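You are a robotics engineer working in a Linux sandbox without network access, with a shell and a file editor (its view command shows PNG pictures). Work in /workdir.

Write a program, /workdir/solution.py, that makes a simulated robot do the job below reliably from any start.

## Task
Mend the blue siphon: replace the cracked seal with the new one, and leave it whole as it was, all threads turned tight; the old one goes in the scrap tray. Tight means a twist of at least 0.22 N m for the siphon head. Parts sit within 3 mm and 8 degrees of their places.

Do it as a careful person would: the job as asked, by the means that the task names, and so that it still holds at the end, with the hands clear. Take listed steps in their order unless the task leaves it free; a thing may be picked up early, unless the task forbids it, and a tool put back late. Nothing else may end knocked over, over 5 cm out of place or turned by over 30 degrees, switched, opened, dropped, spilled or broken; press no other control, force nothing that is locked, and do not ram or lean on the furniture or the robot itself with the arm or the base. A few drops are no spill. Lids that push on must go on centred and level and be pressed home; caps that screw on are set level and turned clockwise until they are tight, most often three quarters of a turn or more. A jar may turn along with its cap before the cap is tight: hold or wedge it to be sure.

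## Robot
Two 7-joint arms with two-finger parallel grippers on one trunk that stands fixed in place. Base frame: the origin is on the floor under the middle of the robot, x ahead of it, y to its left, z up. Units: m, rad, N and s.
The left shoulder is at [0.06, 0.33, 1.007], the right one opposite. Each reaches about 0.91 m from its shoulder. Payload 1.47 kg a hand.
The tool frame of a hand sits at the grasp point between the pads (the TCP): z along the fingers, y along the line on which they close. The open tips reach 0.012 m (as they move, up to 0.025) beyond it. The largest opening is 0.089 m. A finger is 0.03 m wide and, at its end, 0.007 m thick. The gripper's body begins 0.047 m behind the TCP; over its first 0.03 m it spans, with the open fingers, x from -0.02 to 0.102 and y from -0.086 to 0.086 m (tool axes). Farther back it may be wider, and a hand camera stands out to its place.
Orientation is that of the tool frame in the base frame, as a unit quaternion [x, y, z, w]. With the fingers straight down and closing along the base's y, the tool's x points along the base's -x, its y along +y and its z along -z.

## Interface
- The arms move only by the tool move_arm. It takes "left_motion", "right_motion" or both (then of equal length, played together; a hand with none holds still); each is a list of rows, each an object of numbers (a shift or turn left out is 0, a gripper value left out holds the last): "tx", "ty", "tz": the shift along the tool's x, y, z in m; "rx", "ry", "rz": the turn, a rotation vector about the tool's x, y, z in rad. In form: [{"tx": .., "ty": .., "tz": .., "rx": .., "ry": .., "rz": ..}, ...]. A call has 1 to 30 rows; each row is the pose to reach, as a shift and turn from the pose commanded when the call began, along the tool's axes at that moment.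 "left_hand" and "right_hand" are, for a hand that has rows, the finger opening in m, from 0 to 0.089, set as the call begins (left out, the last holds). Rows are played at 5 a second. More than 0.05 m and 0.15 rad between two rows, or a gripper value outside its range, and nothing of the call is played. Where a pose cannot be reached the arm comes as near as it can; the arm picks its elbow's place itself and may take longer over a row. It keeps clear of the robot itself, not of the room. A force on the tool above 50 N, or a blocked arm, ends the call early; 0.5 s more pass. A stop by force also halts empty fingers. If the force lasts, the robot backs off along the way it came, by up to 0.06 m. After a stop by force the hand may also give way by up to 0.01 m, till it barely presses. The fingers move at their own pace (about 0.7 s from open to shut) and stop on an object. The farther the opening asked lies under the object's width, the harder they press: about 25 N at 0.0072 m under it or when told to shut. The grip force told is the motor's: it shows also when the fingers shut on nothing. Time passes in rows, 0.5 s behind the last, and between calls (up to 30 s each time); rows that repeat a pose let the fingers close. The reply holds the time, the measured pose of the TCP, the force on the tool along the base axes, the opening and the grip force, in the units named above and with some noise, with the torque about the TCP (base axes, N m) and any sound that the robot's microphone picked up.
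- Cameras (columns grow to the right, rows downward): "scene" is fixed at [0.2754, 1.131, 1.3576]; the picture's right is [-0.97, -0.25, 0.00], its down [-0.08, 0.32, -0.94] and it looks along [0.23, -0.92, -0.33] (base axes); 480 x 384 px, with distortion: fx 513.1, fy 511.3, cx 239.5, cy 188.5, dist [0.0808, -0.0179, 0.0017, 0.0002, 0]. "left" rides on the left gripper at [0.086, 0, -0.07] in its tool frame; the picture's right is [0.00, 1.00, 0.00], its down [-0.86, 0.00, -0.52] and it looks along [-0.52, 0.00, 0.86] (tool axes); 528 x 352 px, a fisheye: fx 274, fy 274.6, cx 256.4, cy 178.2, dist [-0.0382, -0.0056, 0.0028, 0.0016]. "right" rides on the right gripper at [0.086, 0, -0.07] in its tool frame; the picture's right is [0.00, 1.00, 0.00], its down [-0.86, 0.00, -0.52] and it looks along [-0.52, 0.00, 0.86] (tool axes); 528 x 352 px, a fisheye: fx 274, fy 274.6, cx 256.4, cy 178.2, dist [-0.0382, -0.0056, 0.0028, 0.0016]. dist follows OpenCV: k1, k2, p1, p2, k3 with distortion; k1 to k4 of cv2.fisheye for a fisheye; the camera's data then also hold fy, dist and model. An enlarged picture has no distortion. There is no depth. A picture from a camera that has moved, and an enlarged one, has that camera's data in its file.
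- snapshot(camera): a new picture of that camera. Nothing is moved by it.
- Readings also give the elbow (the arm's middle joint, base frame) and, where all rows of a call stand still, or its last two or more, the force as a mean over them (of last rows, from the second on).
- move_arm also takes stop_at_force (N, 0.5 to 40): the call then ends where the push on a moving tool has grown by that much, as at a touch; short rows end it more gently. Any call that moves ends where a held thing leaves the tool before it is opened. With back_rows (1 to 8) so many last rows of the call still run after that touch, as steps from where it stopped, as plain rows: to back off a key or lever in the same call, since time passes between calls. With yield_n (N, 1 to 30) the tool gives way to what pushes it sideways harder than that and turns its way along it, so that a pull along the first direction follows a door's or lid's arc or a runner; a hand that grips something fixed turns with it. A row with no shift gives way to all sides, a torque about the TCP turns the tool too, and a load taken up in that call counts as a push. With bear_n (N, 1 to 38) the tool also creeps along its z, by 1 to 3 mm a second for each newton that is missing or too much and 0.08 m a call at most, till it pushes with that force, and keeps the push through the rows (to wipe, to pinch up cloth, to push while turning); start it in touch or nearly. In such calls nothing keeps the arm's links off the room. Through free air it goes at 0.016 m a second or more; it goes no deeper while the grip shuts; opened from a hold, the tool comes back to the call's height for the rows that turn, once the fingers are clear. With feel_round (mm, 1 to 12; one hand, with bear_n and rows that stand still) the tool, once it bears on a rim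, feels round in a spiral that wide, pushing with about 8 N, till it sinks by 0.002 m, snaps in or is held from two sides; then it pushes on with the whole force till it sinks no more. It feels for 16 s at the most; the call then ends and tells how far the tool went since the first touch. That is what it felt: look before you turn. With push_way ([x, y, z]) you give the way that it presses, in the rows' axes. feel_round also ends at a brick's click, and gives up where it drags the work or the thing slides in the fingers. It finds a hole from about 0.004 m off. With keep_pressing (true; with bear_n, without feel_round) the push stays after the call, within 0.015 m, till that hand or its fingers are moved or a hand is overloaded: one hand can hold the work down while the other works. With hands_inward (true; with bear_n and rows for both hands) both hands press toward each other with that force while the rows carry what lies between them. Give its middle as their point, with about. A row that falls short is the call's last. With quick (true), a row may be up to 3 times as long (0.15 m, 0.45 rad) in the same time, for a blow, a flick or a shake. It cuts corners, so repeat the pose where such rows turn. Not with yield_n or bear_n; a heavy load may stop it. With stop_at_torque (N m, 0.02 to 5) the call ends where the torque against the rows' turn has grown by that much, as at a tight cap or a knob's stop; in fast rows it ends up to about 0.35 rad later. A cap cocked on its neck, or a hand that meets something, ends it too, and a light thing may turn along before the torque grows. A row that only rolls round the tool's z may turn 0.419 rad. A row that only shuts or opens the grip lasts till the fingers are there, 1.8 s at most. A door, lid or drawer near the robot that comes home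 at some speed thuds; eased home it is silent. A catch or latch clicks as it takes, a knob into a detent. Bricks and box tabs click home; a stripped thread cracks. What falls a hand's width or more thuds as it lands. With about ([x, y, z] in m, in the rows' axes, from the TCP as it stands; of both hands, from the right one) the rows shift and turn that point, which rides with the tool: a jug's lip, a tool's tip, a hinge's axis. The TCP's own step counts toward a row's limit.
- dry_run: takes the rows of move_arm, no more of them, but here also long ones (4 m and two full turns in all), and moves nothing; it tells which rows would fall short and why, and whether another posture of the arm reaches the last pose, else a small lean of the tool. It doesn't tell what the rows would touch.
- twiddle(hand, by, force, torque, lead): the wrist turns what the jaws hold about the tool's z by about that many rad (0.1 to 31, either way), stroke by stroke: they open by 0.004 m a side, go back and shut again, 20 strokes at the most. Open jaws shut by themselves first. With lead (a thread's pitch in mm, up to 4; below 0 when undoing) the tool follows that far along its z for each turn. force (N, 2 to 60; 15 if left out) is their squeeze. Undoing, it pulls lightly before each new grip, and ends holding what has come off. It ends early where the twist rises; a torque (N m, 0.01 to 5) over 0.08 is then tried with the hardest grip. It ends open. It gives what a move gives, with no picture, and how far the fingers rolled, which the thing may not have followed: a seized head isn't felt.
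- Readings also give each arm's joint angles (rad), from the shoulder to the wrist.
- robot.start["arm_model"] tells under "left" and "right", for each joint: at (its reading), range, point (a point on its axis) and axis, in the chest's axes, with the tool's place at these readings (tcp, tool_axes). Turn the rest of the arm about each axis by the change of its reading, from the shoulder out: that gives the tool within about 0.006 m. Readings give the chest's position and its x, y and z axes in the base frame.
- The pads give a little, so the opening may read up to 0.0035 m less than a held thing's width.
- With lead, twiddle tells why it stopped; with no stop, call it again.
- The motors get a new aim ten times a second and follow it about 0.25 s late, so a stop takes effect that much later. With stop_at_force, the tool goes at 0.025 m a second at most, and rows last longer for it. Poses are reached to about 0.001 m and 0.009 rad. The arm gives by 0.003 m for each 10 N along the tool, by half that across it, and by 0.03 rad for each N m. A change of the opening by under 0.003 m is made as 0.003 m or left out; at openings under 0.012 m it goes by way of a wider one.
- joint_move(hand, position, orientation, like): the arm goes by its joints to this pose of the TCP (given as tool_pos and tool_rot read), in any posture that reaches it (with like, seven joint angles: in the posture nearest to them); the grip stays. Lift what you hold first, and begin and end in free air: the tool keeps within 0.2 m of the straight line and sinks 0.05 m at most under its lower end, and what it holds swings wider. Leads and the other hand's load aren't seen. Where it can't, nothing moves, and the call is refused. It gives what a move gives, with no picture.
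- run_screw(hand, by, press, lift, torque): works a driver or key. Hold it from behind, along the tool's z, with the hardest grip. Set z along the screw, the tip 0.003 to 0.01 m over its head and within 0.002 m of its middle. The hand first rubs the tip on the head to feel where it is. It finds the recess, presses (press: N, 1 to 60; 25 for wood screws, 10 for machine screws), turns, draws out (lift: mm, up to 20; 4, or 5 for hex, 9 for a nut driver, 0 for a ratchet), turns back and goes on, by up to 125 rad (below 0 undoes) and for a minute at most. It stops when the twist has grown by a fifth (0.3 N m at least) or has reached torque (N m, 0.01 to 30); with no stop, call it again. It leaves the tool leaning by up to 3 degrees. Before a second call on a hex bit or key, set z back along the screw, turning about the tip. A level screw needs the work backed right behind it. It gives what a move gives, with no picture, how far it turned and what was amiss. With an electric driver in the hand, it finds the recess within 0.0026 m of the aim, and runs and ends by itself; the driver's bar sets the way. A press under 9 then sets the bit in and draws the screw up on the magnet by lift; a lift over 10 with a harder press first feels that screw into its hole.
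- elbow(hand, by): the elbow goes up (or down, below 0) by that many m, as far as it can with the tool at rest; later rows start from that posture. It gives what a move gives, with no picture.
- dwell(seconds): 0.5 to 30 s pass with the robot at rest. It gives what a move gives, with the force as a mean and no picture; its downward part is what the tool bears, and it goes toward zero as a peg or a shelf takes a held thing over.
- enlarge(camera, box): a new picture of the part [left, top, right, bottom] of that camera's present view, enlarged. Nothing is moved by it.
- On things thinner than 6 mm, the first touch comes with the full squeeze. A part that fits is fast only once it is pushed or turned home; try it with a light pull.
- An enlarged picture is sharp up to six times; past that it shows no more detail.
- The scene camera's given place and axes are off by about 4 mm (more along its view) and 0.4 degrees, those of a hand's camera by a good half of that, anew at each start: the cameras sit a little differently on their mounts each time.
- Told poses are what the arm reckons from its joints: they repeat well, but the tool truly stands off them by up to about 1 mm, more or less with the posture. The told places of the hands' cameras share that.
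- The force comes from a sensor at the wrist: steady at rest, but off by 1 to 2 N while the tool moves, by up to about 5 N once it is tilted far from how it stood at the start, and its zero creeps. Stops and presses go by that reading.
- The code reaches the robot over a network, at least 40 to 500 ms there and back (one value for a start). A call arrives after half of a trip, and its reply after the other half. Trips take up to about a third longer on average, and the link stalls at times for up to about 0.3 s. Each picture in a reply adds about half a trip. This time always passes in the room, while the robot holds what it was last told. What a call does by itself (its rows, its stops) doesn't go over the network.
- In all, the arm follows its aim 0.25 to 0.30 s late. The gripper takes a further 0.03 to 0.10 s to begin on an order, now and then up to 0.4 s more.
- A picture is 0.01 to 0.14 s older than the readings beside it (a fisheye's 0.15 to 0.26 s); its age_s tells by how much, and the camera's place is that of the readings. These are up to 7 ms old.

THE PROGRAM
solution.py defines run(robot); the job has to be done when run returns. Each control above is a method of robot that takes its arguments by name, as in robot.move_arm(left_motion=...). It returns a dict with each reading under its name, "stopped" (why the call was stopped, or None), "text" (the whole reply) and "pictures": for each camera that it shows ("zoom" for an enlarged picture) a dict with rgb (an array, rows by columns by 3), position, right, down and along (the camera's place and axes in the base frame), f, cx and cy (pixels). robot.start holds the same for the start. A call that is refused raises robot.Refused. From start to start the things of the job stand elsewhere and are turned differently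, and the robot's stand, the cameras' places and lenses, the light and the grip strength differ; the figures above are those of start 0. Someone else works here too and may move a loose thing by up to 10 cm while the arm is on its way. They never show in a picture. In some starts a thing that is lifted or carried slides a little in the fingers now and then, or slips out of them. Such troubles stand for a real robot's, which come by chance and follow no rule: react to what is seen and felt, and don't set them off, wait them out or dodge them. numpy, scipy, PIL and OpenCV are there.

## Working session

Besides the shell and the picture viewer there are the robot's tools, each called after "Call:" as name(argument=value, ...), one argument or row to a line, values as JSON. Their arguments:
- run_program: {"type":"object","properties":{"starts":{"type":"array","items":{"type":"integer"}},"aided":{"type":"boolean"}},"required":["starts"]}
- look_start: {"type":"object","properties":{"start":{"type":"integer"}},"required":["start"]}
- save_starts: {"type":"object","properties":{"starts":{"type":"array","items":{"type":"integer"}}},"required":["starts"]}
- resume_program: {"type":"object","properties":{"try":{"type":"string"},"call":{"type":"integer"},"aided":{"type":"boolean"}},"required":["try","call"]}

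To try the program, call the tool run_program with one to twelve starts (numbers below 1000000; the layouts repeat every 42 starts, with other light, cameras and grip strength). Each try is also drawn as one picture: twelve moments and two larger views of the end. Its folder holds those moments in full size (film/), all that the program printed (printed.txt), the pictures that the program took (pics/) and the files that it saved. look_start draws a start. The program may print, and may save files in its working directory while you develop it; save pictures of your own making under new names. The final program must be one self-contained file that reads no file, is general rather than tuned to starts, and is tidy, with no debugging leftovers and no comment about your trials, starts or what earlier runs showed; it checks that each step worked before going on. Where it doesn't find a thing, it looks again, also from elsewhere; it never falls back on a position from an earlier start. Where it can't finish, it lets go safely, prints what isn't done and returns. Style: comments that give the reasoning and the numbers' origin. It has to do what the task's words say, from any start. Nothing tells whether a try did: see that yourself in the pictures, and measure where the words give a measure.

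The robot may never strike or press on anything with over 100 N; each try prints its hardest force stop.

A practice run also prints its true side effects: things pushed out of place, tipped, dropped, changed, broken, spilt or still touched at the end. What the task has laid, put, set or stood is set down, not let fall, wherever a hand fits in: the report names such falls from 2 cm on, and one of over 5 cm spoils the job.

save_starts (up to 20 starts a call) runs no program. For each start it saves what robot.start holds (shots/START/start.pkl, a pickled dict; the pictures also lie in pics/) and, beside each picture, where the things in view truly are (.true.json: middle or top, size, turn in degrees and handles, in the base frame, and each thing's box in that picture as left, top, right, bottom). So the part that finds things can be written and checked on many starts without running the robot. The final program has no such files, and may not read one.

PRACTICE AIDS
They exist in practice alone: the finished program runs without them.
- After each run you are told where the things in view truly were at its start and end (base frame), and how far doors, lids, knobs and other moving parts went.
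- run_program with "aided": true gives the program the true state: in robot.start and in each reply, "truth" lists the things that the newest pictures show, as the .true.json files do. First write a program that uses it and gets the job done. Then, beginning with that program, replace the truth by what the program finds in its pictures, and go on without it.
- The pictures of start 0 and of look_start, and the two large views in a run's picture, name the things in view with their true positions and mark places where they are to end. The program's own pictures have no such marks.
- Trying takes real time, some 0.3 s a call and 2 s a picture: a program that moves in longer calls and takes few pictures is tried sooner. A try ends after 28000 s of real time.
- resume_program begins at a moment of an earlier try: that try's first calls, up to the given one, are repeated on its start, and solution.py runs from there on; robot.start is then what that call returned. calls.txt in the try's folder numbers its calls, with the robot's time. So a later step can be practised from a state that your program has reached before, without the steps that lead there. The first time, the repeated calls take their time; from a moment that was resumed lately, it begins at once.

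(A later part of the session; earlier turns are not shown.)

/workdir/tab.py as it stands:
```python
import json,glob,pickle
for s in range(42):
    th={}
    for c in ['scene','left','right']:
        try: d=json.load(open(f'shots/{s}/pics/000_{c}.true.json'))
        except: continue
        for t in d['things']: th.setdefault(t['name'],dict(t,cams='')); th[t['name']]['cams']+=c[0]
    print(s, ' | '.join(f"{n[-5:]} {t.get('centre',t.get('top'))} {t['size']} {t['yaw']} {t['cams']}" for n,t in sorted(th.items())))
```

```bash
cd /workdir && ls && cat dev.py && cat geo.py && cat mk.sh && cat mont.py
```

```text
dev.py
e1.py
e2.py
e3.py
e4.py
e5.py
e6.py
e7.py
e8.py
geo.py
mk.sh
mont.py
my
pics
runs
shots
solution.py
start0
tab.py
import numpy as np
from scipy.spatial.transform import Rotation as Rot
np.set_printoptions(precision=4,suppress=True,linewidth=200)
def down(yaw):
    c,s=np.cos(yaw),np.sin(yaw)
    return np.array([[-c,-s,0],[-s,c,0],[0,0,-1.]])
def level(az,pitch=0.0):
    z=np.array([np.cos(az)*np.cos(pitch),np.sin(az)*np.cos(pitch),-np.sin(pitch)]); y=np.array([-np.sin(az),np.cos(az),0])
    return np.array([np.cross(y,z),y,z]).T
class B:
    q=False
    def __init__(s,robot):
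        s.r=robot; s.last=robot.start; s.truth={}; s.note(robot.start); s.cmd={h:s.pose(h) for h in ('left','right')}
    def note(s,r):
        if 'left_tool_pos' in r: s.last=r
        for t in r.get('truth',[]): s.truth[t['name']]=t
        return r
    def pose(s,h):
        return np.array(s.last[h+'_tool_pos']),Rot.from_quat(s.last[h+'_tool_rot']).as_matrix()
    def show(s,h,tag=''):
        r=s.last;p,R=s.pose(h)
        print(tag,h[0],r['time'],p,'yaw %.1f'%np.degrees(np.arctan2(-R[0,1],R[1,1])),'err',((p-s.cmd[h][0])*1000).round(1),(Rot.from_matrix(R@s.cmd[h][1].T).as_rotvec()*1000).round(0),'F',r[h+'_contact_force'],'T',r[h+'_ft_torque'],'w',r[h+'_grip_width'],r[h+'_gripper_force'],*(['q',r[h+'_joint angles']] if s.q else []),(r['stopped'] or '')[:90],[k for k in r if "joints allow" not in k and not k.startswith(('left_','right_','chest','time','stopped','text','truth','pictures','arm_model'))])
    def rows(s,h,rows,w=None,tag='',**kw):
        a={h+'_motion':[dict(zip(('tx','ty','tz','rx','ry','rz'),map(float,x))) for x in rows]}
        if w is not None: a[h+'_hand']=float(w)
        r=s.note(s.r.move_arm(**a,**kw))
        p0,R0=s.cmd[h]; x=np.array(rows[-1],float); p,R=s.pose(h)
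        if r['stopped'] or any('reach' in k for k in r) or 'bear_n' in kw or 'yield_n' in kw:
            d=R0@x[:3]; rv=x[3:]
            if r['stopped'] and 'bear_n' not in kw and np.linalg.norm(d)>0.004:
                f=(p-p0)@d/(d@d); s.cmd[h]=(p0+d*f,R0@Rot.from_rotvec(rv*f).as_matrix())
            else: s.cmd[h]=(p,R)
        else: s.cmd[h]=(p0+R0@x[:3],R0@Rot.from_rotvec(x[3:]).as_matrix())
        s.show(h,tag); return r
    def go(s,h,pos=None,R=None,w=None,step=0.04,rstep=0.14,tag='go',**kw):
        p0,R0=s.cmd[h]
        if pos is None: pos=p0
        if R is None: R=R0
        d=R0.T@(np.array(pos)-p0); rv=Rot.from_matrix(R0.T@R).as_rotvec()
        n=max(1,int(np.ceil(max(np.linalg.norm(d)/step,np.linalg.norm(rv)/rstep))))
        n=min(n,30)
        return s.rows(h,[np.r_[d,rv]*(i+1)/n for i in range(n)],w,tag,**kw)
    def roll(s,h,a,dz=0,rstep=0.2,w=None,**kw):
        n=int(np.ceil(abs(a)/rstep))
        return s.rows(h,[np.array([0,0,dz,0,0,a])*(i+1)/n for i in range(n)],w,'roll',**kw)
    def grip(s,h,w,n=4): return s.rows(h,[np.zeros(6)]*n,w,'grip')
    def snap(s,c): return s.note(s.r.snapshot(camera=c))
    def zoom(s,c,box): return s.note(s.r.enlarge(camera=c,box=[float(x) for x in box]))
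    def pr(s):
        for t in s.truth.values():
            if t['name'].split()[-1] in ('seal','valve','head','flask'): print('   ',t['name'],t.get('centre',t.get('top')),t['size'],t['yaw'],t.get('tilt'),t.get('foot_top_z'))
def zoom_at(b,cam,P,r):
    pic=b.snap(cam)['pictures'][cam]
    q=(np.array(P)-pic['position']); d=np.linalg.norm(q)
    px=project(pic,P); h=max(pic['f']*r/d,30)
    H,W=pic['rgb'].shape[:2]
    return b.zoom(cam,[max(0,px[0]-h),max(0,px[1]-h),min(W,px[0]+h),min(H,px[1]+h)])
def axes(c):
    A=np.array([c['right'],c['down'],c['along']],float).T
    u,_,vt=np.linalg.svd(A); return u@vt
def project(c,P):
    P=np.asarray(P,float); q=(P-c['position'])@axes(c)
    x,y,z=q[...,0],q[...,1],q[...,2]
    m=c.get('model')
    if m=='fisheye':
        r=np.hypot(x,y)+1e-12; t=np.arctan2(r,z); k=c['dist']
        d=t*(1+k[0]*t**2+k[1]*t**4+k[2]*t**6+k[3]*t**8); u,v=x/r*d,y/r*d
    else:
        u,v=x/z,y/z
        if m=='radial':
            k1,k2,p1,p2,k3=c['dist']; r2=u*u+v*v; g=1+k1*r2+k2*r2**2+k3*r2**3
            u,v=u*g+2*p1*u*v+p2*(r2+2*u*u), v*g+p1*(r2+2*v*v)+2*p2*u*v
    return np.stack([c['f']*u+c['cx'],c.get('fy',c['f'])*v+c['cy']],-1)
def rays(c,px):
    px=np.asarray(px,float); u=(px[...,0]-c['cx'])/c['f']; v=(px[...,1]-c['cy'])/c.get('fy',c['f'])
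    m=c.get('model')
    if m=='fisheye':
        d=np.hypot(u,v)+1e-12; t=d.copy(); k=c['dist']
        for _ in range(8): t=d/(1+k[0]*t**2+k[1]*t**4+k[2]*t**6+k[3]*t**8)
        q=np.stack([u/d*np.sin(t),v/d*np.sin(t),np.cos(t)],-1)
    else:
        if m=='radial':
            k1,k2,p1,p2,k3=c['dist']; a,b=u,v
            for _ in range(8):
                r2=a*a+b*b; g=1+k1*r2+k2*r2**2+k3*r2**3
                a,b=(u-2*p1*a*b-p2*(r2+2*a*a))/g,(v-p1*(r2+2*b*b)-2*p2*a*b)/g
            u,v=a,b
        q=np.stack([u,v,np.ones_like(u)],-1); q/=np.linalg.norm(q,axis=-1,keepdims=True)
    return q@axes(c).T
def onplane(c,px,z):
    d=rays(c,px); return c['position']+d*((z-c['position'][2])/d[...,2])[...,None]
import numpy as np, cv2, json, pickle
from scipy.spatial.transform import Rotation as Rot
def load(path):
    c=json.load(open(path[:-4]+'.json'))
    for k in ('position','right','down','along'): c[k]=np.array(c[k],float)
    c['rgb']=cv2.imread(path)[:,:,::-1].copy()
    return c
def axes(c):
    A=np.array([c['right'],c['down'],c['along']],float).T
    u,_,vt=np.linalg.svd(A); return u@vt
def project(c,P):
    P=np.asarray(P,float); q=(P-c['position'])@axes(c)
    x,y,z=q[...,0],q[...,1],q[...,2]
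    m=c.get('model')
    if m=='fisheye':
        r=np.hypot(x,y)+1e-12; t=np.arctan2(r,z); k=c['dist']
        d=t*(1+k[0]*t**2+k[1]*t**4+k[2]*t**6+k[3]*t**8); u,v=x/r*d,y/r*d
    else:
        u,v=x/z,y/z
        if m=='radial':
            k1,k2,p1,p2,k3=c['dist']; r2=u*u+v*v; g=1+k1*r2+k2*r2**2+k3*r2**3
            u,v=u*g+2*p1*u*v+p2*(r2+2*u*u), v*g+p1*(r2+2*v*v)+2*p2*u*v
    return np.stack([c['f']*u+c['cx'],c.get('fy',c['f'])*v+c['cy']],-1)
def rays(c,px):
    px=np.asarray(px,float); u=(px[...,0]-c['cx'])/c['f']; v=(px[...,1]-c['cy'])/c.get('fy',c['f'])
    m=c.get('model')
    if m=='fisheye':
        d=np.hypot(u,v)+1e-12; t=d.copy(); k=c['dist']
        for _ in range(8): t=d/(1+k[0]*t**2+k[1]*t**4+k[2]*t**6+k[3]*t**8)
        q=np.stack([u/d*np.sin(t),v/d*np.sin(t),np.cos(t)],-1)
    else:
        if m=='radial':
            k1,k2,p1,p2,k3=c['dist']; a,b=u,v
            for _ in range(8):
                r2=a*a+b*b; g=1+k1*r2+k2*r2**2+k3*r2**3
                a,b=(u-2*p1*a*b-p2*(r2+2*a*a))/g,(v-p1*(r2+2*b*b)-2*p2*a*b)/g
            u,v=a,b
        q=np.stack([u,v,np.ones_like(u)],-1); q/=np.linalg.norm(q,axis=-1,keepdims=True)
    return q@axes(c).T
def onplane(c,px,z):
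    d=rays(c,px); return c['position']+d*((z-c['position'][2])/d[...,2])[...,None]
def start(s): return pickle.load(open(f'/workdir/shots/{s}/start.pkl','rb'))
def truth(s):
    return {t['name']:t for t in json.load(open(f'/workdir/shots/{s}/pics/000_left.true.json'))['things']}
def ortho(c,z,x0,x1,y0,y1,res):
    # picture from above: up = +x, left = +y
    xs=np.arange(x1,x0,-res); ys=np.arange(y1,y0,-res)
    X,Y=np.meshgrid(xs,ys,indexing='ij')
    p=project(c,np.stack([X,Y,np.full_like(X,z)],-1)).astype(np.float32)
    return cv2.remap(c['rgb'],p[...,0],p[...,1],cv2.INTER_LINEAR)
def side(c,ax,r,z0,z1,res):
    # picture on the upright plane through the axis, facing the camera
    d=np.array([ax[0],ax[1]])-c['position'][:2]; d/=np.linalg.norm(d); e=np.array([d[1],-d[0]])
    s=np.arange(-r,r,res); z=np.arange(z1,z0,-res)
    Z,S=np.meshgrid(z,s,indexing='ij')
    p=project(c,np.stack([ax[0]+S*e[0],ax[1]+S*e[1],Z],-1)).astype(np.float32)
    return cv2.remap(c['rgb'],p[...,0],p[...,1],cv2.INTER_CUBIC)
def grid(im,r,z0,z1,res,step=0.01):
    im=im[:,:,::-1].copy()
    for z in np.arange(np.ceil(z0/step)*step,z1,step):
        v=int(round((z1-z)/res)); im[v:v+1,::4]=(0,255,0); cv2.putText(im,f'{z*1000:.0f}',(0,v),0,0.4,(0,255,255),1)
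    for s in np.arange(-np.floor(r/step)*step,r,step):
        u=int(round((s+r)/res)); im[::4,u:u+1]=(0,255,0); cv2.putText(im,f'{s*1000:.0f}',(u,10),0,0.4,(0,255,255),1)
    return im
def fk(m,q,pts=False):
    R=np.eye(3); t=np.zeros(3); P=[];A=[]
    for a,p,q0,qi in zip(m['axis'],m['point'],m['at'],q):
        a=np.array(a);a=a/np.linalg.norm(a);p=np.array(p)
        P.append(R@p+t);A.append(R@a)
        Ri=Rot.from_rotvec(a*(qi-q0)).as_matrix()
        t=R@(p-Ri@p)+t; R=R@Ri
    pos=R@np.array(m['tcp'])+t+[0,0,1.007]; ax=R@np.array(m['tool_axes']).T
    if pts: return pos,ax,np.array(P)+[0,0,1.007],np.array(A)
    return pos,ax
def ik(m,q,pos,R,it=60):
    q=np.array(q,float); lo,hi=np.array(m['range']).T
    for _ in range(it):
        p,a,P,A=fk(m,q,True)
        e=np.r_[pos-p,Rot.from_matrix(R@a.T).as_rotvec()*0.3]
        if np.linalg.norm(e)<1e-4: break
        J=np.r_[np.cross(A,p-P).T,A.T*0.3]
        dq=J.T@np.linalg.solve(J@J.T+1e-4*np.eye(6),e); dq*=min(1,0.3/np.abs(dq).max())
        q=np.clip(q+dq,lo,hi)
    return q,np.linalg.norm(e)
cat dev.py $1 > solution.py
import sys,cv2,numpy as np
def mont(files,cols,out,scale=1.0,labels=None):
    ims=[cv2.imread(f) if isinstance(f,str) else f for f in files]
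    h=max(i.shape[0] for i in ims); w=max(i.shape[1] for i in ims)
    rows=(len(ims)+cols-1)//cols
    M=np.zeros((rows*h,cols*w,3),np.uint8)
    for k,i in enumerate(ims):
        i=i.copy()
        if labels: cv2.putText(i,str(labels[k]),(4,18),0,0.6,(0,255,255),2)
        M[k//cols*h:k//cols*h+i.shape[0],k%cols*w:k%cols*w+i.shape[1]]=i
    if scale!=1: M=cv2.resize(M,None,fx=scale,fy=scale,interpolation=cv2.INTER_AREA if scale<1 else cv2.INTER_CUBIC)
    cv2.imwrite(out,M)
if __name__=='__main__':
    out=sys.argv[1]; cols=int(sys.argv[2]); sc=float(sys.argv[3]); f=sys.argv[4:]
    mont(f,cols,out,sc,[x.split('/')[-1][:-4] for x in f])
```

```bash
cd /workdir && cat e8.py && python3 tab.py | head -60; ls runs
```

```text
def run(robot):
    b=B(robot)
    b.roll('right',np.radians(8),rstep=0.05)
    for i in range(20):
        r=b.roll('right',np.radians(2),rstep=0.02)
        if abs(r['right_ft_torque'][2])>0.6: break
    b.snap('scene'); print(b.truth['siphon head'],b.truth['siphon flask']['yaw'])
    b.grip('right',0.07)
    b.snap('scene'); print(b.truth['siphon head'],b.truth['siphon flask']['yaw'])
    b.grip('right',0.03)
    for i in range(12):
        r=b.roll('right',np.radians(-3),rstep=0.02)
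0  seal [0.502, -0.105, 0.753] [0.034, 0.034, 0.018] -85.0 slr | scrap [0.69, 0.155, 0.744] [0.094, 0.094] -90.0 slr | flask [0.612, 0.015, 0.829] [0.088, 0.088, 0.178] -98.0 slr |  head [0.612, 0.015, 0.938] [0.117, 0.052, 0.07] -98.0 slr
1  seal [0.465, -0.098, 0.753] [0.034, 0.034, 0.018] -83.0 slr | scrap [0.64, 0.055, 0.744] [0.094, 0.094] -90.0 slr | flask [0.473, 0.045, 0.829] [0.088, 0.088, 0.178] -103.0 slr |  head [0.473, 0.045, 0.938] [0.117, 0.052, 0.07] -103.0 slr
2  seal [0.607, -0.04, 0.753] [0.034, 0.034, 0.018] -94.0 slr | scrap [0.69, 0.205, 0.744] [0.094, 0.094] -90.0 slr | flask [0.5, 0.188, 0.829] [0.088, 0.088, 0.178] -52.0 slr |  head [0.501, 0.187, 0.938] [0.117, 0.052, 0.07] -52.0 slr
3 e bar [0.484, -0.33, 0.757] [0.016, 0.19, 0.021] 0.0 slr |  seal [0.655, -0.091, 0.753] [0.034, 0.034, 0.018] -58.0 slr | scrap [0.69, 0.105, 0.744] [0.094, 0.094] -90.0 slr | flask [0.525, -0.004, 0.829] [0.088, 0.088, 0.178] -96.0 slr |  head [0.525, -0.004, 0.938] [0.117, 0.052, 0.07] -96.0 slr
4 e bar [0.434, -0.28, 0.757] [0.016, 0.19, 0.021] 0.0 ssslllrrr |  seal [0.448, -0.107, 0.753] [0.034, 0.034, 0.018] -103.0 slr | scrap [0.64, 0.155, 0.744] [0.094, 0.094] -90.0 slr | flask [0.514, 0.133, 0.829] [0.088, 0.088, 0.178] -105.0 slr |  head [0.514, 0.133, 0.938] [0.117, 0.052, 0.07] -105.0 slr |  dish [0.448, -0.107, 0.746] [0.085, 0.085, 0.012] -103.0 slr
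5  seal [0.661, -0.113, 0.753] [0.034, 0.034, 0.018] -63.0 slr | scrap [0.658, 0.035, 0.744] [0.094, 0.094] 66.0 slr | flask [0.515, 0.063, 0.829] [0.088, 0.088, 0.178] -113.0 slr |  head [0.515, 0.063, 0.938] [0.117, 0.052, 0.07] -113.0 slr
6  seal [0.498, -0.223, 0.753] [0.034, 0.034, 0.018] -77.0 slr | scrap [0.685, -0.124, 0.744] [0.094, 0.094] -20.0 slr | flask [0.479, -0.048, 0.829] [0.088, 0.088, 0.178] -84.0 slr |  head [0.479, -0.048, 0.938] [0.117, 0.052, 0.07] -84.0 slr
7  seal [0.389, -0.193, 0.753] [0.034, 0.034, 0.018] -105.0 slr | scrap [0.59, 0.005, 0.744] [0.094, 0.094] -90.0 slr | flask [0.454, -0.025, 0.829] [0.088, 0.088, 0.178] -114.0 slr |  head [0.453, -0.026, 0.938] [0.117, 0.052, 0.07] -114.0 slr |  dish [0.389, -0.193, 0.746] [0.085, 0.085, 0.012] -105.0 slr
8  seal [0.625, -0.095, 0.753] [0.034, 0.034, 0.018] -107.0 slr | scrap [0.716, 0.032, 0.744] [0.094, 0.094] -80.0 slr | flask [0.562, 0.044, 0.829] [0.088, 0.088, 0.178] -99.0 slr |  head [0.562, 0.043, 0.938] [0.117, 0.052, 0.07] -99.0 slr
9  seal [0.399, -0.162, 0.753] [0.034, 0.034, 0.018] -123.0 slr | scrap [0.554, -0.023, 0.744] [0.094, 0.094] -67.0 slr | flask [0.396, 0.012, 0.829] [0.088, 0.088, 0.178] -113.0 slr |  head [0.396, 0.012, 0.938] [0.117, 0.052, 0.07] -113.0 slr
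10  rest [0.51, -0.28, 0.746] [0.148, 0.3, 0.012] -90.0 slr | e bar [0.384, -0.28, 0.757] [0.016, 0.19, 0.021] 0.0 ssssslllllrrrrr |  seal [0.533, -0.114, 0.753] [0.034, 0.034, 0.018] -68.0 slr | scrap [0.59, 0.155, 0.744] [0.094, 0.094] -90.0 slr | flask [0.447, 0.154, 0.829] [0.088, 0.088, 0.178] -60.0 slr |  head [0.447, 0.154, 0.938] [0.117, 0.052, 0.07] -60.0 slr |  dish [0.533, -0.114, 0.746] [0.085, 0.085, 0.012] -68.0 slr
11 e bar [0.534, -0.28, 0.757] [0.016, 0.19, 0.021] 0.0 slr |  seal [0.734, -0.078, 0.753] [0.034, 0.034, 0.018] -121.0 slr | scrap [0.74, 0.155, 0.744] [0.094, 0.094] -90.0 slr | flask [0.597, 0.042, 0.829] [0.088, 0.088, 0.178] -58.0 slr |  head [0.597, 0.042, 0.938] [0.117, 0.052, 0.07] -58.0 slr
12 e bar [0.434, -0.43, 0.757] [0.016, 0.19, 0.021] 0.0 slr |  seal [0.53, -0.264, 0.753] [0.034, 0.034, 0.018] -75.0 slr | scrap [0.615, -0.06, 0.744] [0.094, 0.094] 36.0 slr |  tray [0.615, -0.06, 0.754] [0.1, 0.1, 0.028] 36.0 slr | flask [0.456, -0.127, 0.829] [0.088, 0.088, 0.178] -110.0 slr |  head [0.456, -0.128, 0.938] [0.117, 0.052, 0.07] -110.0 slr
13 e bar [0.434, -0.28, 0.757] [0.016, 0.19, 0.021] 0.0 ssllrr |  seal [0.49, -0.067, 0.753] [0.034, 0.034, 0.018] -88.0 slr | scrap [0.64, 0.155, 0.744] [0.094, 0.094] -90.0 slr | flask [0.501, 0.158, 0.829] [0.088, 0.088, 0.178] -84.0 slr |  head [0.501, 0.157, 0.938] [0.117, 0.052, 0.07] -84.0 slr |  dish [0.49, -0.067, 0.746] [0.085, 0.085, 0.012] -88.0 slr
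14 e bar [0.484, -0.23, 0.757] [0.016, 0.19, 0.021] 0.0 ssssllllrrrr |  seal [0.509, -0.058, 0.753] [0.034, 0.034, 0.018] -72.0 slr | scrap [0.686, 0.103, 0.744] [0.094, 0.094] -106.0 slr | flask [0.55, 0.139, 0.829] [0.088, 0.088, 0.178] -70.0 slr |  head [0.55, 0.139, 0.938] [0.117, 0.052, 0.07] -70.0 slr |  dish [0.509, -0.058, 0.746] [0.085, 0.085, 0.012] -72.0 slr
15  rest [0.51, -0.38, 0.746] [0.148, 0.3, 0.012] -90.0 slr | e bar [0.384, -0.38, 0.757] [0.016, 0.19, 0.021] 0.0 ssssssllllllrrrrrr |  seal [0.377, -0.184, 0.753] [0.034, 0.034, 0.018] -86.0 slr | scrap [0.532, -0.065, 0.744] [0.094, 0.094] 28.0 slr | flask [0.382, -0.073, 0.829] [0.088, 0.088, 0.178] -93.0 slr |  head [0.382, -0.073, 0.938] [0.117, 0.052, 0.07] -93.0 slr |  dish [0.377, -0.184, 0.746] [0.085, 0.085, 0.012] -86.0 slr
16  seal [0.553, -0.085, 0.753] [0.034, 0.034, 0.018] -91.0 slr | scrap [0.575, 0.052, 0.744] [0.094, 0.094] -72.0 slr | flask [0.42, 0.042, 0.829] [0.088, 0.088, 0.178] -61.0 slr |  head [0.42, 0.042, 0.938] [0.117, 0.052, 0.07] -61.0 slr
17 e bar [0.534, -0.33, 0.757] [0.016, 0.19, 0.021] 0.0 slr |  seal [0.735, -0.049, 0.753] [0.034, 0.034, 0.018] -90.0 slr | scrap [0.74, 0.105, 0.744] [0.094, 0.094] -90.0 slr | flask [0.614, 0.008, 0.829] [0.088, 0.088, 0.178] -68.0 slr |  head [0.614, 0.007, 0.938] [0.117, 0.052, 0.07] -68.0 slr
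18  seal [0.636, -0.255, 0.753] [0.034, 0.034, 0.018] -79.0 slr | scrap [0.499, -0.114, 0.744] [0.094, 0.094] 128.0 slr |  tray [0.499, -0.114, 0.754] [0.1, 0.1, 0.028] 128.0 slr | flask [0.675, -0.065, 0.829] [0.088, 0.088, 0.178] -88.0 slr |  head [0.675, -0.066, 0.938] [0.117, 0.052, 0.07] -88.0 slr
19 e bar [0.434, -0.33, 0.757] [0.016, 0.19, 0.021] 0.0 ssslllrrr |  seal [0.583, -0.153, 0.753] [0.034, 0.034, 0.018] -90.0 slr | scrap [0.629, -0.014, 0.744] [0.094, 0.094] -28.0 slr | flask [0.482, 0.099, 0.829] [0.088, 0.088, 0.178] -67.0 slr |  head [0.482, 0.098, 0.938] [0.117, 0.052, 0.07] -67.0 slr |  dish [0.583, -0.153, 0.746] [0.085, 0.085, 0.012] -90.0 slr
20 e bar [0.434, -0.38, 0.757] [0.016, 0.19, 0.021] 0.0 ssslllrrr |  seal [0.485, -0.167, 0.753] [0.034, 0.034, 0.018] -88.0 slr | scrap [0.64, 0.055, 0.744] [0.094, 0.094] -90.0 slr | flask [0.452, -0.028, 0.829] [0.088, 0.088, 0.178] -121.0 slr |  head [0.452, -0.029, 0.938] [0.117, 0.052, 0.07] -121.0 slr |  dish [0.485, -0.167, 0.746] [0.085, 0.085, 0.012] -88.0 slr
21  seal [0.699, -0.14, 0.753] [0.034, 0.034, 0.018] -121.0 slr | scrap [0.74, 0.105, 0.744] [0.094, 0.094] -90.0 slr | flask [0.569, 0.092, 0.829] [0.088, 0.088, 0.178] -77.0 slr |  head [0.569, 0.091, 0.938] [0.117, 0.052, 0.07] -77.0 slr
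22 e bar [0.484, -0.33, 0.757] [0.016, 0.19, 0.021] 0.0 ssllrr |  seal [0.674, -0.021, 0.753] [0.034, 0.034, 0.018] -111.0 slr | scrap [0.69, 0.105, 0.744] [0.094, 0.094] -90.0 slr | flask [0.516, -0.02, 0.829] [0.088, 0.088, 0.178] -46.0 slr |  head [0.516, -0.02, 0.938] [0.117, 0.052, 0.07] -46.0 slr
23 e bar [0.434, -0.23, 0.757] [0.016, 0.19, 0.021] 0.0 ssssslllllrrrrr |  seal [0.445, -0.056, 0.753] [0.034, 0.034, 0.018] -106.0 slr | scrap [0.623, 0.126, 0.744] [0.094, 0.094] -108.0 slr | flask [0.451, 0.092, 0.829] [0.088, 0.088, 0.178] -112.0 slr |  head [0.451, 0.092, 0.938] [0.117, 0.052, 0.07] -112.0 slr |  dish [0.445, -0.056, 0.746] [0.085, 0.085, 0.012] -106.0 slr
24 e bar [0.484, -0.28, 0.757] [0.016, 0.19, 0.021] 0.0 ssslllrrr |  seal [0.52, -0.024, 0.753] [0.034, 0.034, 0.018] -57.0 slr | scrap [0.69, 0.155, 0.744] [0.094, 0.094] -90.0 slr | flask [0.533, 0.145, 0.829] [0.088, 0.088, 0.178] -88.0 slr |  head [0.533, 0.144, 0.938] [0.117, 0.052, 0.07] -88.0 slr |  dish [0.52, -0.024, 0.746] [0.085, 0.085, 0.012] -57.0 slr
25 e bar [0.534, -0.28, 0.757] [0.016, 0.19, 0.021] 0.0 ssllrr |  seal [0.572, -0.101, 0.753] [0.034, 0.034, 0.018] -98.0 slr | scrap [0.74, 0.155, 0.744] [0.094, 0.094] -90.0 slr | flask [0.597, 0.013, 0.829] [0.088, 0.088, 0.178] -92.0 slr |  head [0.597, 0.013, 0.938] [0.117, 0.052, 0.07] -92.0 slr |  dish [0.572, -0.101, 0.746] [0.085, 0.085, 0.012] -98.0 slr
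26 e bar [0.484, -0.38, 0.757] [0.016, 0.19, 0.021] 0.0 slr |  seal [0.515, -0.211, 0.753] [0.034, 0.034, 0.018] -91.0 slr | scrap [0.508, -0.056, 0.744] [0.094, 0.094] 153.0 slr |  tray [0.508, -0.056, 0.754] [0.1, 0.1, 0.028] 153.0 slr | flask [0.684, -0.105, 0.829] [0.088, 0.088, 0.178] -85.0 slr |  head [0.684, -0.105, 0.938] [0.117, 0.052, 0.07] -85.0 slr |  dish [0.515, -0.211, 0.746] [0.085, 0.085, 0.012] -91.0 slr
27 e bar [0.434, -0.43, 0.757] [0.016, 0.19, 0.021] 0.0 ssllrr |  seal [0.451, -0.266, 0.753] [0.034, 0.034, 0.018] -105.0 slr | scrap [0.451, -0.103, 0.744] [0.094, 0.094] 93.0 slr | flask [0.607, -0.134, 0.829] [0.088, 0.088, 0.178] -82.0 slr |  head [0.607, -0.134, 0.938] [0.117, 0.052, 0.07] -82.0 slr |  dish [0.451, -0.266, 0.746] [0.085, 0.085, 0.012] -105.0 slr
28  seal [0.541, -0.117, 0.753] [0.034, 0.034, 0.018] -123.0 slr | scrap [0.74, 0.055, 0.744] [0.094, 0.094] -90.0 slr | flask [0.576, 0.06, 0.829] [0.088, 0.088, 0.178] -121.0 slr |  head [0.576, 0.059, 0.938] [0.117, 0.052, 0.07] -121.0 slr
29 e bar [0.534, -0.33, 0.757] [0.016, 0.19, 0.021] 0.0 slr |  seal [0.672, -0.034, 0.753] [0.034, 0.034, 0.018] -88.0 slr | scrap [0.74, 0.105, 0.744] [0.094, 0.094] -90.0 slr | flask [0.608, 0.083, 0.829] [0.088, 0.088, 0.178] -112.0 slr |  head [0.608, 0.082, 0.938] [0.117, 0.052, 0.07] -112.0 slr
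30  seal [0.668, -0.062, 0.753] [0.034, 0.034, 0.018] -78.0 slr | scrap [0.69, 0.105, 0.744] [0.094, 0.094] -90.0 slr | flask [0.515, -0.014, 0.829] [0.088, 0.088, 0.178] -120.0 slr |  head [0.515, -0.015, 0.938] [0.117, 0.052, 0.07] -120.0 slr
31  seal [0.597, -0.15, 0.753] [0.034, 0.034, 0.018] -85.0 slr | scrap [0.74, 0.105, 0.744] [0.094, 0.094] -90.0 slr | flask [0.547, 0.075, 0.829] [0.088, 0.088, 0.178] -55.0 slr |  head [0.547, 0.075, 0.938] [0.117, 0.052, 0.07] -55.0 slr
32  seal [0.645, -0.03, 0.753] [0.034, 0.034, 0.018] -110.0 slr | scrap [0.64, 0.105, 0.744] [0.094, 0.094] -90.0 slr | flask [0.48, -0.009, 0.829] [0.088, 0.088, 0.178] -83.0 slr |  head [0.48, -0.01, 0.938] [0.117, 0.052, 0.07] -83.0 slr
33  seal [0.543, -0.209, 0.753] [0.034, 0.034, 0.018] -63.0 slr | scrap [0.671, -0.05, 0.744] [0.094, 0.094] 178.0 slr | flask [0.5, -0.03, 0.829] [0.088, 0.088, 0.178] -119.0 slr |  head [0.5, -0.031, 0.938] [0.117, 0.052, 0.07] -119.0 slr
34  seal [0.575, -0.205, 0.753] [0.034, 0.034, 0.018] -98.0 slr | scrap [0.641, 0.004, 0.744] [0.094, 0.094] 43.0 slr |  tray [0.641, 0.004, 0.754] [0.1, 0.1, 0.028] 43.0 slr | flask [0.484, -0.082, 0.829] [0.088, 0.088, 0.178] -94.0 slr |  head [0.484, -0.083, 0.938] [0.117, 0.052, 0.07] -94.0 slr
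35  seal [0.666, -0.21, 0.753] [0.034, 0.034, 0.018] -78.0 slr | scrap [0.74, 0.055, 0.744] [0.094, 0.094] -90.0 slr | flask [0.642, -0.077, 0.829] [0.088, 0.088, 0.178] -122.0 slr |  head [0.642, -0.077, 0.938] [0.117, 0.052, 0.07] -122.0 slr
36 e bar [0.384, -0.23, 0.757] [0.016, 0.19, 0.021] 0.0 ssllrr |  seal [0.489, 0.0, 0.753] [0.034, 0.034, 0.018] -127.0 slr | scrap [0.59, 0.205, 0.744] [0.094, 0.094] -90.0 slr | flask [0.4, 0.14, 0.829] [0.088, 0.088, 0.178] -56.0 slr |  head [0.401, 0.139, 0.938] [0.117, 0.052, 0.07] -56.0 slr |  dish [0.489, 0.0, 0.746] [0.085, 0.085, 0.012] -127.0 slr
37  seal [0.691, -0.256, 0.753] [0.034, 0.034, 0.018] -76.0 slr | scrap [0.756, -0.096, 0.744] [0.094, 0.094] 99.0 slr | flask [0.606, -0.12, 0.829] [0.088, 0.088, 0.178] -78.0 slr |  head [0.606, -0.121, 0.938] [0.117, 0.052, 0.07] -78.0 slr
38  seal [0.428, -0.198, 0.753] [0.034, 0.034, 0.018] -106.0 slr | scrap [0.639, -0.093, 0.744] [0.094, 0.094] -97.0 slr | flask [0.451, -0.012, 0.829] [0.088, 0.088, 0.178] -130.0 slr |  head [0.451, -0.012, 0.938] [0.117, 0.052, 0.07] -130.0 slr |  dish [0.428, -0.198, 0.746] [0.085, 0.085, 0.012] -106.0 slr
39  seal [0.53, -0.205, 0.753] [0.034, 0.034, 0.018] -96.0 slr | scrap [0.672, -0.057, 0.744] [0.094, 0.094] 168.0 slr | flask [0.499, -0.029, 0.829] [0.088, 0.088, 0.178] -40.0 slr |  head [0.5, -0.03, 0.938] [0.117, 0.052, 0.07] -40.0 slr |  dish [0.53, -0.205, 0.746] [0.085, 0.085, 0.012] -96.0 slr
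40  seal [0.547, -0.041, 0.753] [0.034, 0.034, 0.018] -83.0 slr | scrap [0.74, 0.155, 0.744] [0.094, 0.094] -90.0 slr | flask [0.588, 0.114, 0.829] [0.088, 0.088, 0.178] -64.0 slr |  head [0.589, 0.114, 0.938] [0.117, 0.052, 0.07] -64.0 slr
41 e bar [0.484, -0.28, 0.757] [0.016, 0.19, 0.021] 0.0 ssssllllrrrr |  seal [0.516, -0.109, 0.753] [0.034, 0.034, 0.018] -106.0 slr | scrap [0.69, 0.155, 0.744] [0.094, 0.094] -90.0 slr | flask [0.562, 0.03, 0.829] [0.088, 0.088, 0.178] -60.0 slr |  head [0.563, 0.03, 0.938] [0.117, 0.052, 0.07] -60.0 slr |  dish [0.516, -0.109, 0.746] [0.085, 0.085, 0.012] -106.0 slr
004_start2
005_start5
006_start5
007_start5
008_start5
009_start5
010_start5
011_start5
012_start5
```

Call:
resume_program(
  try="012_start5",
  call=291,
  aided=true,
)

```text
start 5: the program ran to its end; ended at 462 s after 37 calls; force stops 0; side effects: ss bottle is still touched; ss head is still touched; picture: runs/013_start5/film.png
truly, at the start (base frame, m): siphon flask middle [0.515, 0.063, 0.829], turned -113.0 degrees; new seal middle [0.661, -0.113, 0.753], turned -63.0 degrees; siphon head middle [0.515, 0.063, 0.938], turned -113.0 degrees; scrap top [0.658, 0.035, 0.744], turned 66.0 degrees
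truly, at the end (base frame, m): siphon flask middle [0.515, 0.063, 0.829], turned -116.0 degrees; new seal middle [0.515, 0.063, 0.92], turned -67.0 degrees; siphon head middle [0.516, 0.063, 0.938], turned 25.0 degrees; cracked seal middle [0.659, 0.036, 0.753], turned -139.0 degrees; scrap top [0.658, 0.035, 0.744], turned 66.0 degrees; scrap tray middle [0.658, 0.035, 0.754], turned 66.0 degrees; spares dish middle [0.672, -0.114, 0.746], turned -67.0 degrees; grate bar middle [0.52, -0.33, 0.757], turned 0.0 degrees; grate bar middle [0.484, -0.33, 0.757], turned 0.0 degrees; grate bar middle [0.556, -0.33, 0.757], turned 0.0 degrees; grate bar middle [0.592, -0.33, 0.757], turned 0.0 degrees; bar rest middle [0.61, -0.33, 0.746], turned -90.0 degrees; grate bar middle [0.628, -0.33, 0.757], turned 0.0 degrees; grate bar middle [0.664, -0.33, 0.757], turned 0.0 degrees
 -0.7 -0.3] [ 0. -0. 15.] F [3.2, 0.8, 2.4] T [-0.01, 0.04, 0.4] w 0.0486 28.1  []
roll r 443.7 [0.5157 0.0618 0.9463] yaw 167.7 err [-0.1 -0.7 -0.3] [ 1.  2. 10.] F [3.1, 0.8, 2.6] T [-0.06, 0.02, 0.42] w 0.0486 28.0  []
{'name': 'siphon head', 'centre': [0.515, 0.062, 0.938], 'size': [0.117, 0.052, 0.07], 'yaw': -11.0, 'tilt': 0, 'foot_top_z': [0.903, 0.973]} -117.0
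grip r 445.4 [0.5144 0.062  0.9451] yaw 167.3 err [-1.4 -0.5 -1.5] [1. 2. 2.] F [0.1, -0.2, 0.3] T [0.04, 0.02, 0.0] w 0.0704 0.2  []
{'name': 'siphon head', 'centre': [0.516, 0.062, 0.938], 'size': [0.117, 0.052, 0.07], 'yaw': -10.0, 'tilt': 0, 'foot_top_z': [0.903, 0.973]} -116.0
grip r 447.4 [0.5146 0.0623 0.9459] yaw 167.1 err [-1.2 -0.2 -0.7] [ 1.  2. -0.] F [0.1, 0.1, 2.3] T [-0.02, -0.03, -0.02] w 0.0486 27.8  []
roll r 448.6 [0.5147 0.0625 0.9459] yaw 169.4 err [-1.1  0.  -0.7] [  1.   2. -13.] F [0.0, 0.7, 2.7] T [-0.02, 0.05, -0.4] w 0.0486 27.8  []
roll r 449.9 [0.5147 0.0624 0.9459] yaw 172.4 err [-1.1 -0.1 -0.7] [  1.   2. -13.] F [-0.5, 0.7, 2.8] T [0.02, 0.03, -0.38] w 0.0486 28.2  []
roll r 451.1 [0.5147 0.0624 0.9459] yaw 175.2 err [-1.1 -0.1 -0.7] [  1.   2. -17.] F [-0.5, 0.8, 3.0] T [-0.01, 0.03, -0.35] w 0.0486 28.5  []
roll r 452.4 [0.5146 0.0624 0.946 ] yaw 178.3 err [-1.2 -0.1 -0.6] [  1.   2. -15.] F [-0.7, 0.3, 3.2] T [0.01, 0.03, -0.32] w 0.0486 27.6  []
roll r 453.6 [0.5146 0.0624 0.946 ] yaw -178.2 err [-1.2 -0.1 -0.6] [ 1.  2. -6.] F [-0.1, 0.5, 2.7] T [0.02, 0.03, -0.27] w 0.0486 28.5  []
roll r 454.9 [0.5146 0.0623 0.946 ] yaw -175.5 err [-1.2 -0.2 -0.6] [  1.   2. -12.] F [-0.2, 0.0, 3.2] T [-0.02, 0.05, -0.23] w 0.0486 27.8  []
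roll r 456.1 [0.5145 0.0623 0.9461] yaw -172.4 err [-1.3 -0.2 -0.5] [  1.   2. -10.] F [-0.3, 0.2, 3.4] T [-0.05, 0.04, -0.17] w 0.0486 27.6  []
roll r 457.3 [0.5145 0.0623 0.9461] yaw -169.1 err [-1.3 -0.2 -0.5] [ 1.  2. -5.] F [-0.3, 0.4, 3.1] T [0.04, 0.04, -0.13] w 0.0486 28.0  []
roll r 458.6 [0.5145 0.0622 0.9461] yaw -166.1 err [-1.3 -0.3 -0.5] [ 1.  2. -5.] F [-0.4, 0.0, 3.2] T [0.04, 0.0, -0.08] w 0.0486 27.9  []
roll r 459.8 [0.5145 0.0622 0.9461] yaw -162.9 err [-1.3 -0.3 -0.5] [ 1.  2. -1.] F [-0.1, 0.0, 3.1] T [0.01, 0.06, -0.05] w 0.0486 27.3  []
roll r 461.1 [0.5144 0.0621 0.9462] yaw -160.3 err [-1.4 -0.4 -0.4] [ 1.  2. -8.] F [0.0, 0.5, 3.3] T [0.0, 0.05, -0.05] w 0.0486 28.2  []
roll r 462.3 [0.5145 0.0621 0.9462] yaw -157.2 err [-1.3 -0.4 -0.4] [ 1.  2. -6.] F [-0.4, 0.4, 3.1] T [0.02, 0.03, -0.04] w 0.0486 28.1  []
```

```bash
cd /workdir && python3 mont.py my/m.png 3 1.0 shots/5/pics/000_scene.png shots/5/pics/000_left.png shots/5/pics/000_right.png shots/26/pics/000_scene.png shots/26/pics/000_left.png shots/26/pics/000_right.png; ls runs/*/pics | head -150 | tr '\n' ' '
```

```text
runs/004_start2/pics: 000_left.json 000_left.png 000_right.json 000_right.png 000_scene.json 000_scene.png 001_zoom.json 001_zoom.png 002_zoom.json 002_zoom.png 003_zoom.json 003_zoom.png 004_zoom.json 004_zoom.png 005_zoom.json 005_zoom.png 006_zoom.json 006_zoom.png 007_zoom.json 007_zoom.png 008_zoom.json 008_zoom.png 010_left.json 010_left.png 011_zoom.json 011_zoom.png  runs/005_start5/pics: 000_left.json 000_left.png 000_right.json 000_right.png 000_scene.json 000_scene.png 003_left.json 003_left.png 004_scene.json 004_scene.png 008_left.json 008_left.png 009_scene.json 009_scene.png 013_right.json 013_right.png 014_zoom.json 014_zoom.png 018_right.json 018_right.png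 019_zoom.json 019_zoom.png 023_right.json 023_right.png 024_scene.json 024_scene.png 025_zoom.json 025_zoom.png  runs/006_start5/pics: 041_scene.json 041_scene.png 042_zoom.json 042_zoom.png  runs/007_start5/pics: 060_scene.json 060_scene.png 077_scene.json 077_scene.png 094_scene.json 094_scene.png 109_scene.json 109_scene.png 110_scene.json 110_scene.png 111_zoom.json 111_zoom.png  runs/008_start5/pics: 125_scene.json 125_scene.png 126_scene.json 126_scene.png 127_zoom.json 127_zoom.png  runs/009_start5/pics: 128_scene.json 128_scene.png 129_zoom.json 129_zoom.png 130_right.json 130_right.png 131_zoom.json 131_zoom.png 138_scene.json 138_scene.png 139_zoom.json 139_zoom.png 140_scene.json 140_scene.png 141_zoom.json 141_zoom.png 144_right.json 144_right.png 145_zoom.json 145_zoom.png 147_right.json 147_right.png 148_zoom.json 148_zoom.png  runs/010_start5/pics: 155_scene.json 155_scene.png 156_zoom.json 156_zoom.png 169_scene.json 169_scene.png 170_zoom.json 170_zoom.png 171_right.json 171_right.png 172_zoom.json 172_zoom.png 179_scene.json 179_scene.png 180_zoom.json 180_zoom.png 181_right.json 181_right.png 182_zoom.json 182_zoom.png 185_right.json 185_right.png 186_zoom.json 186_zoom.png 189_scene.json 189_scene.png 190_zoom.json 190_zoom.png 207_scene.json 207_scene.png 208_zoom.json 208_zoom.png 209_right.json 209_right.png 210_zoom.json 210_zoom.png  
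```

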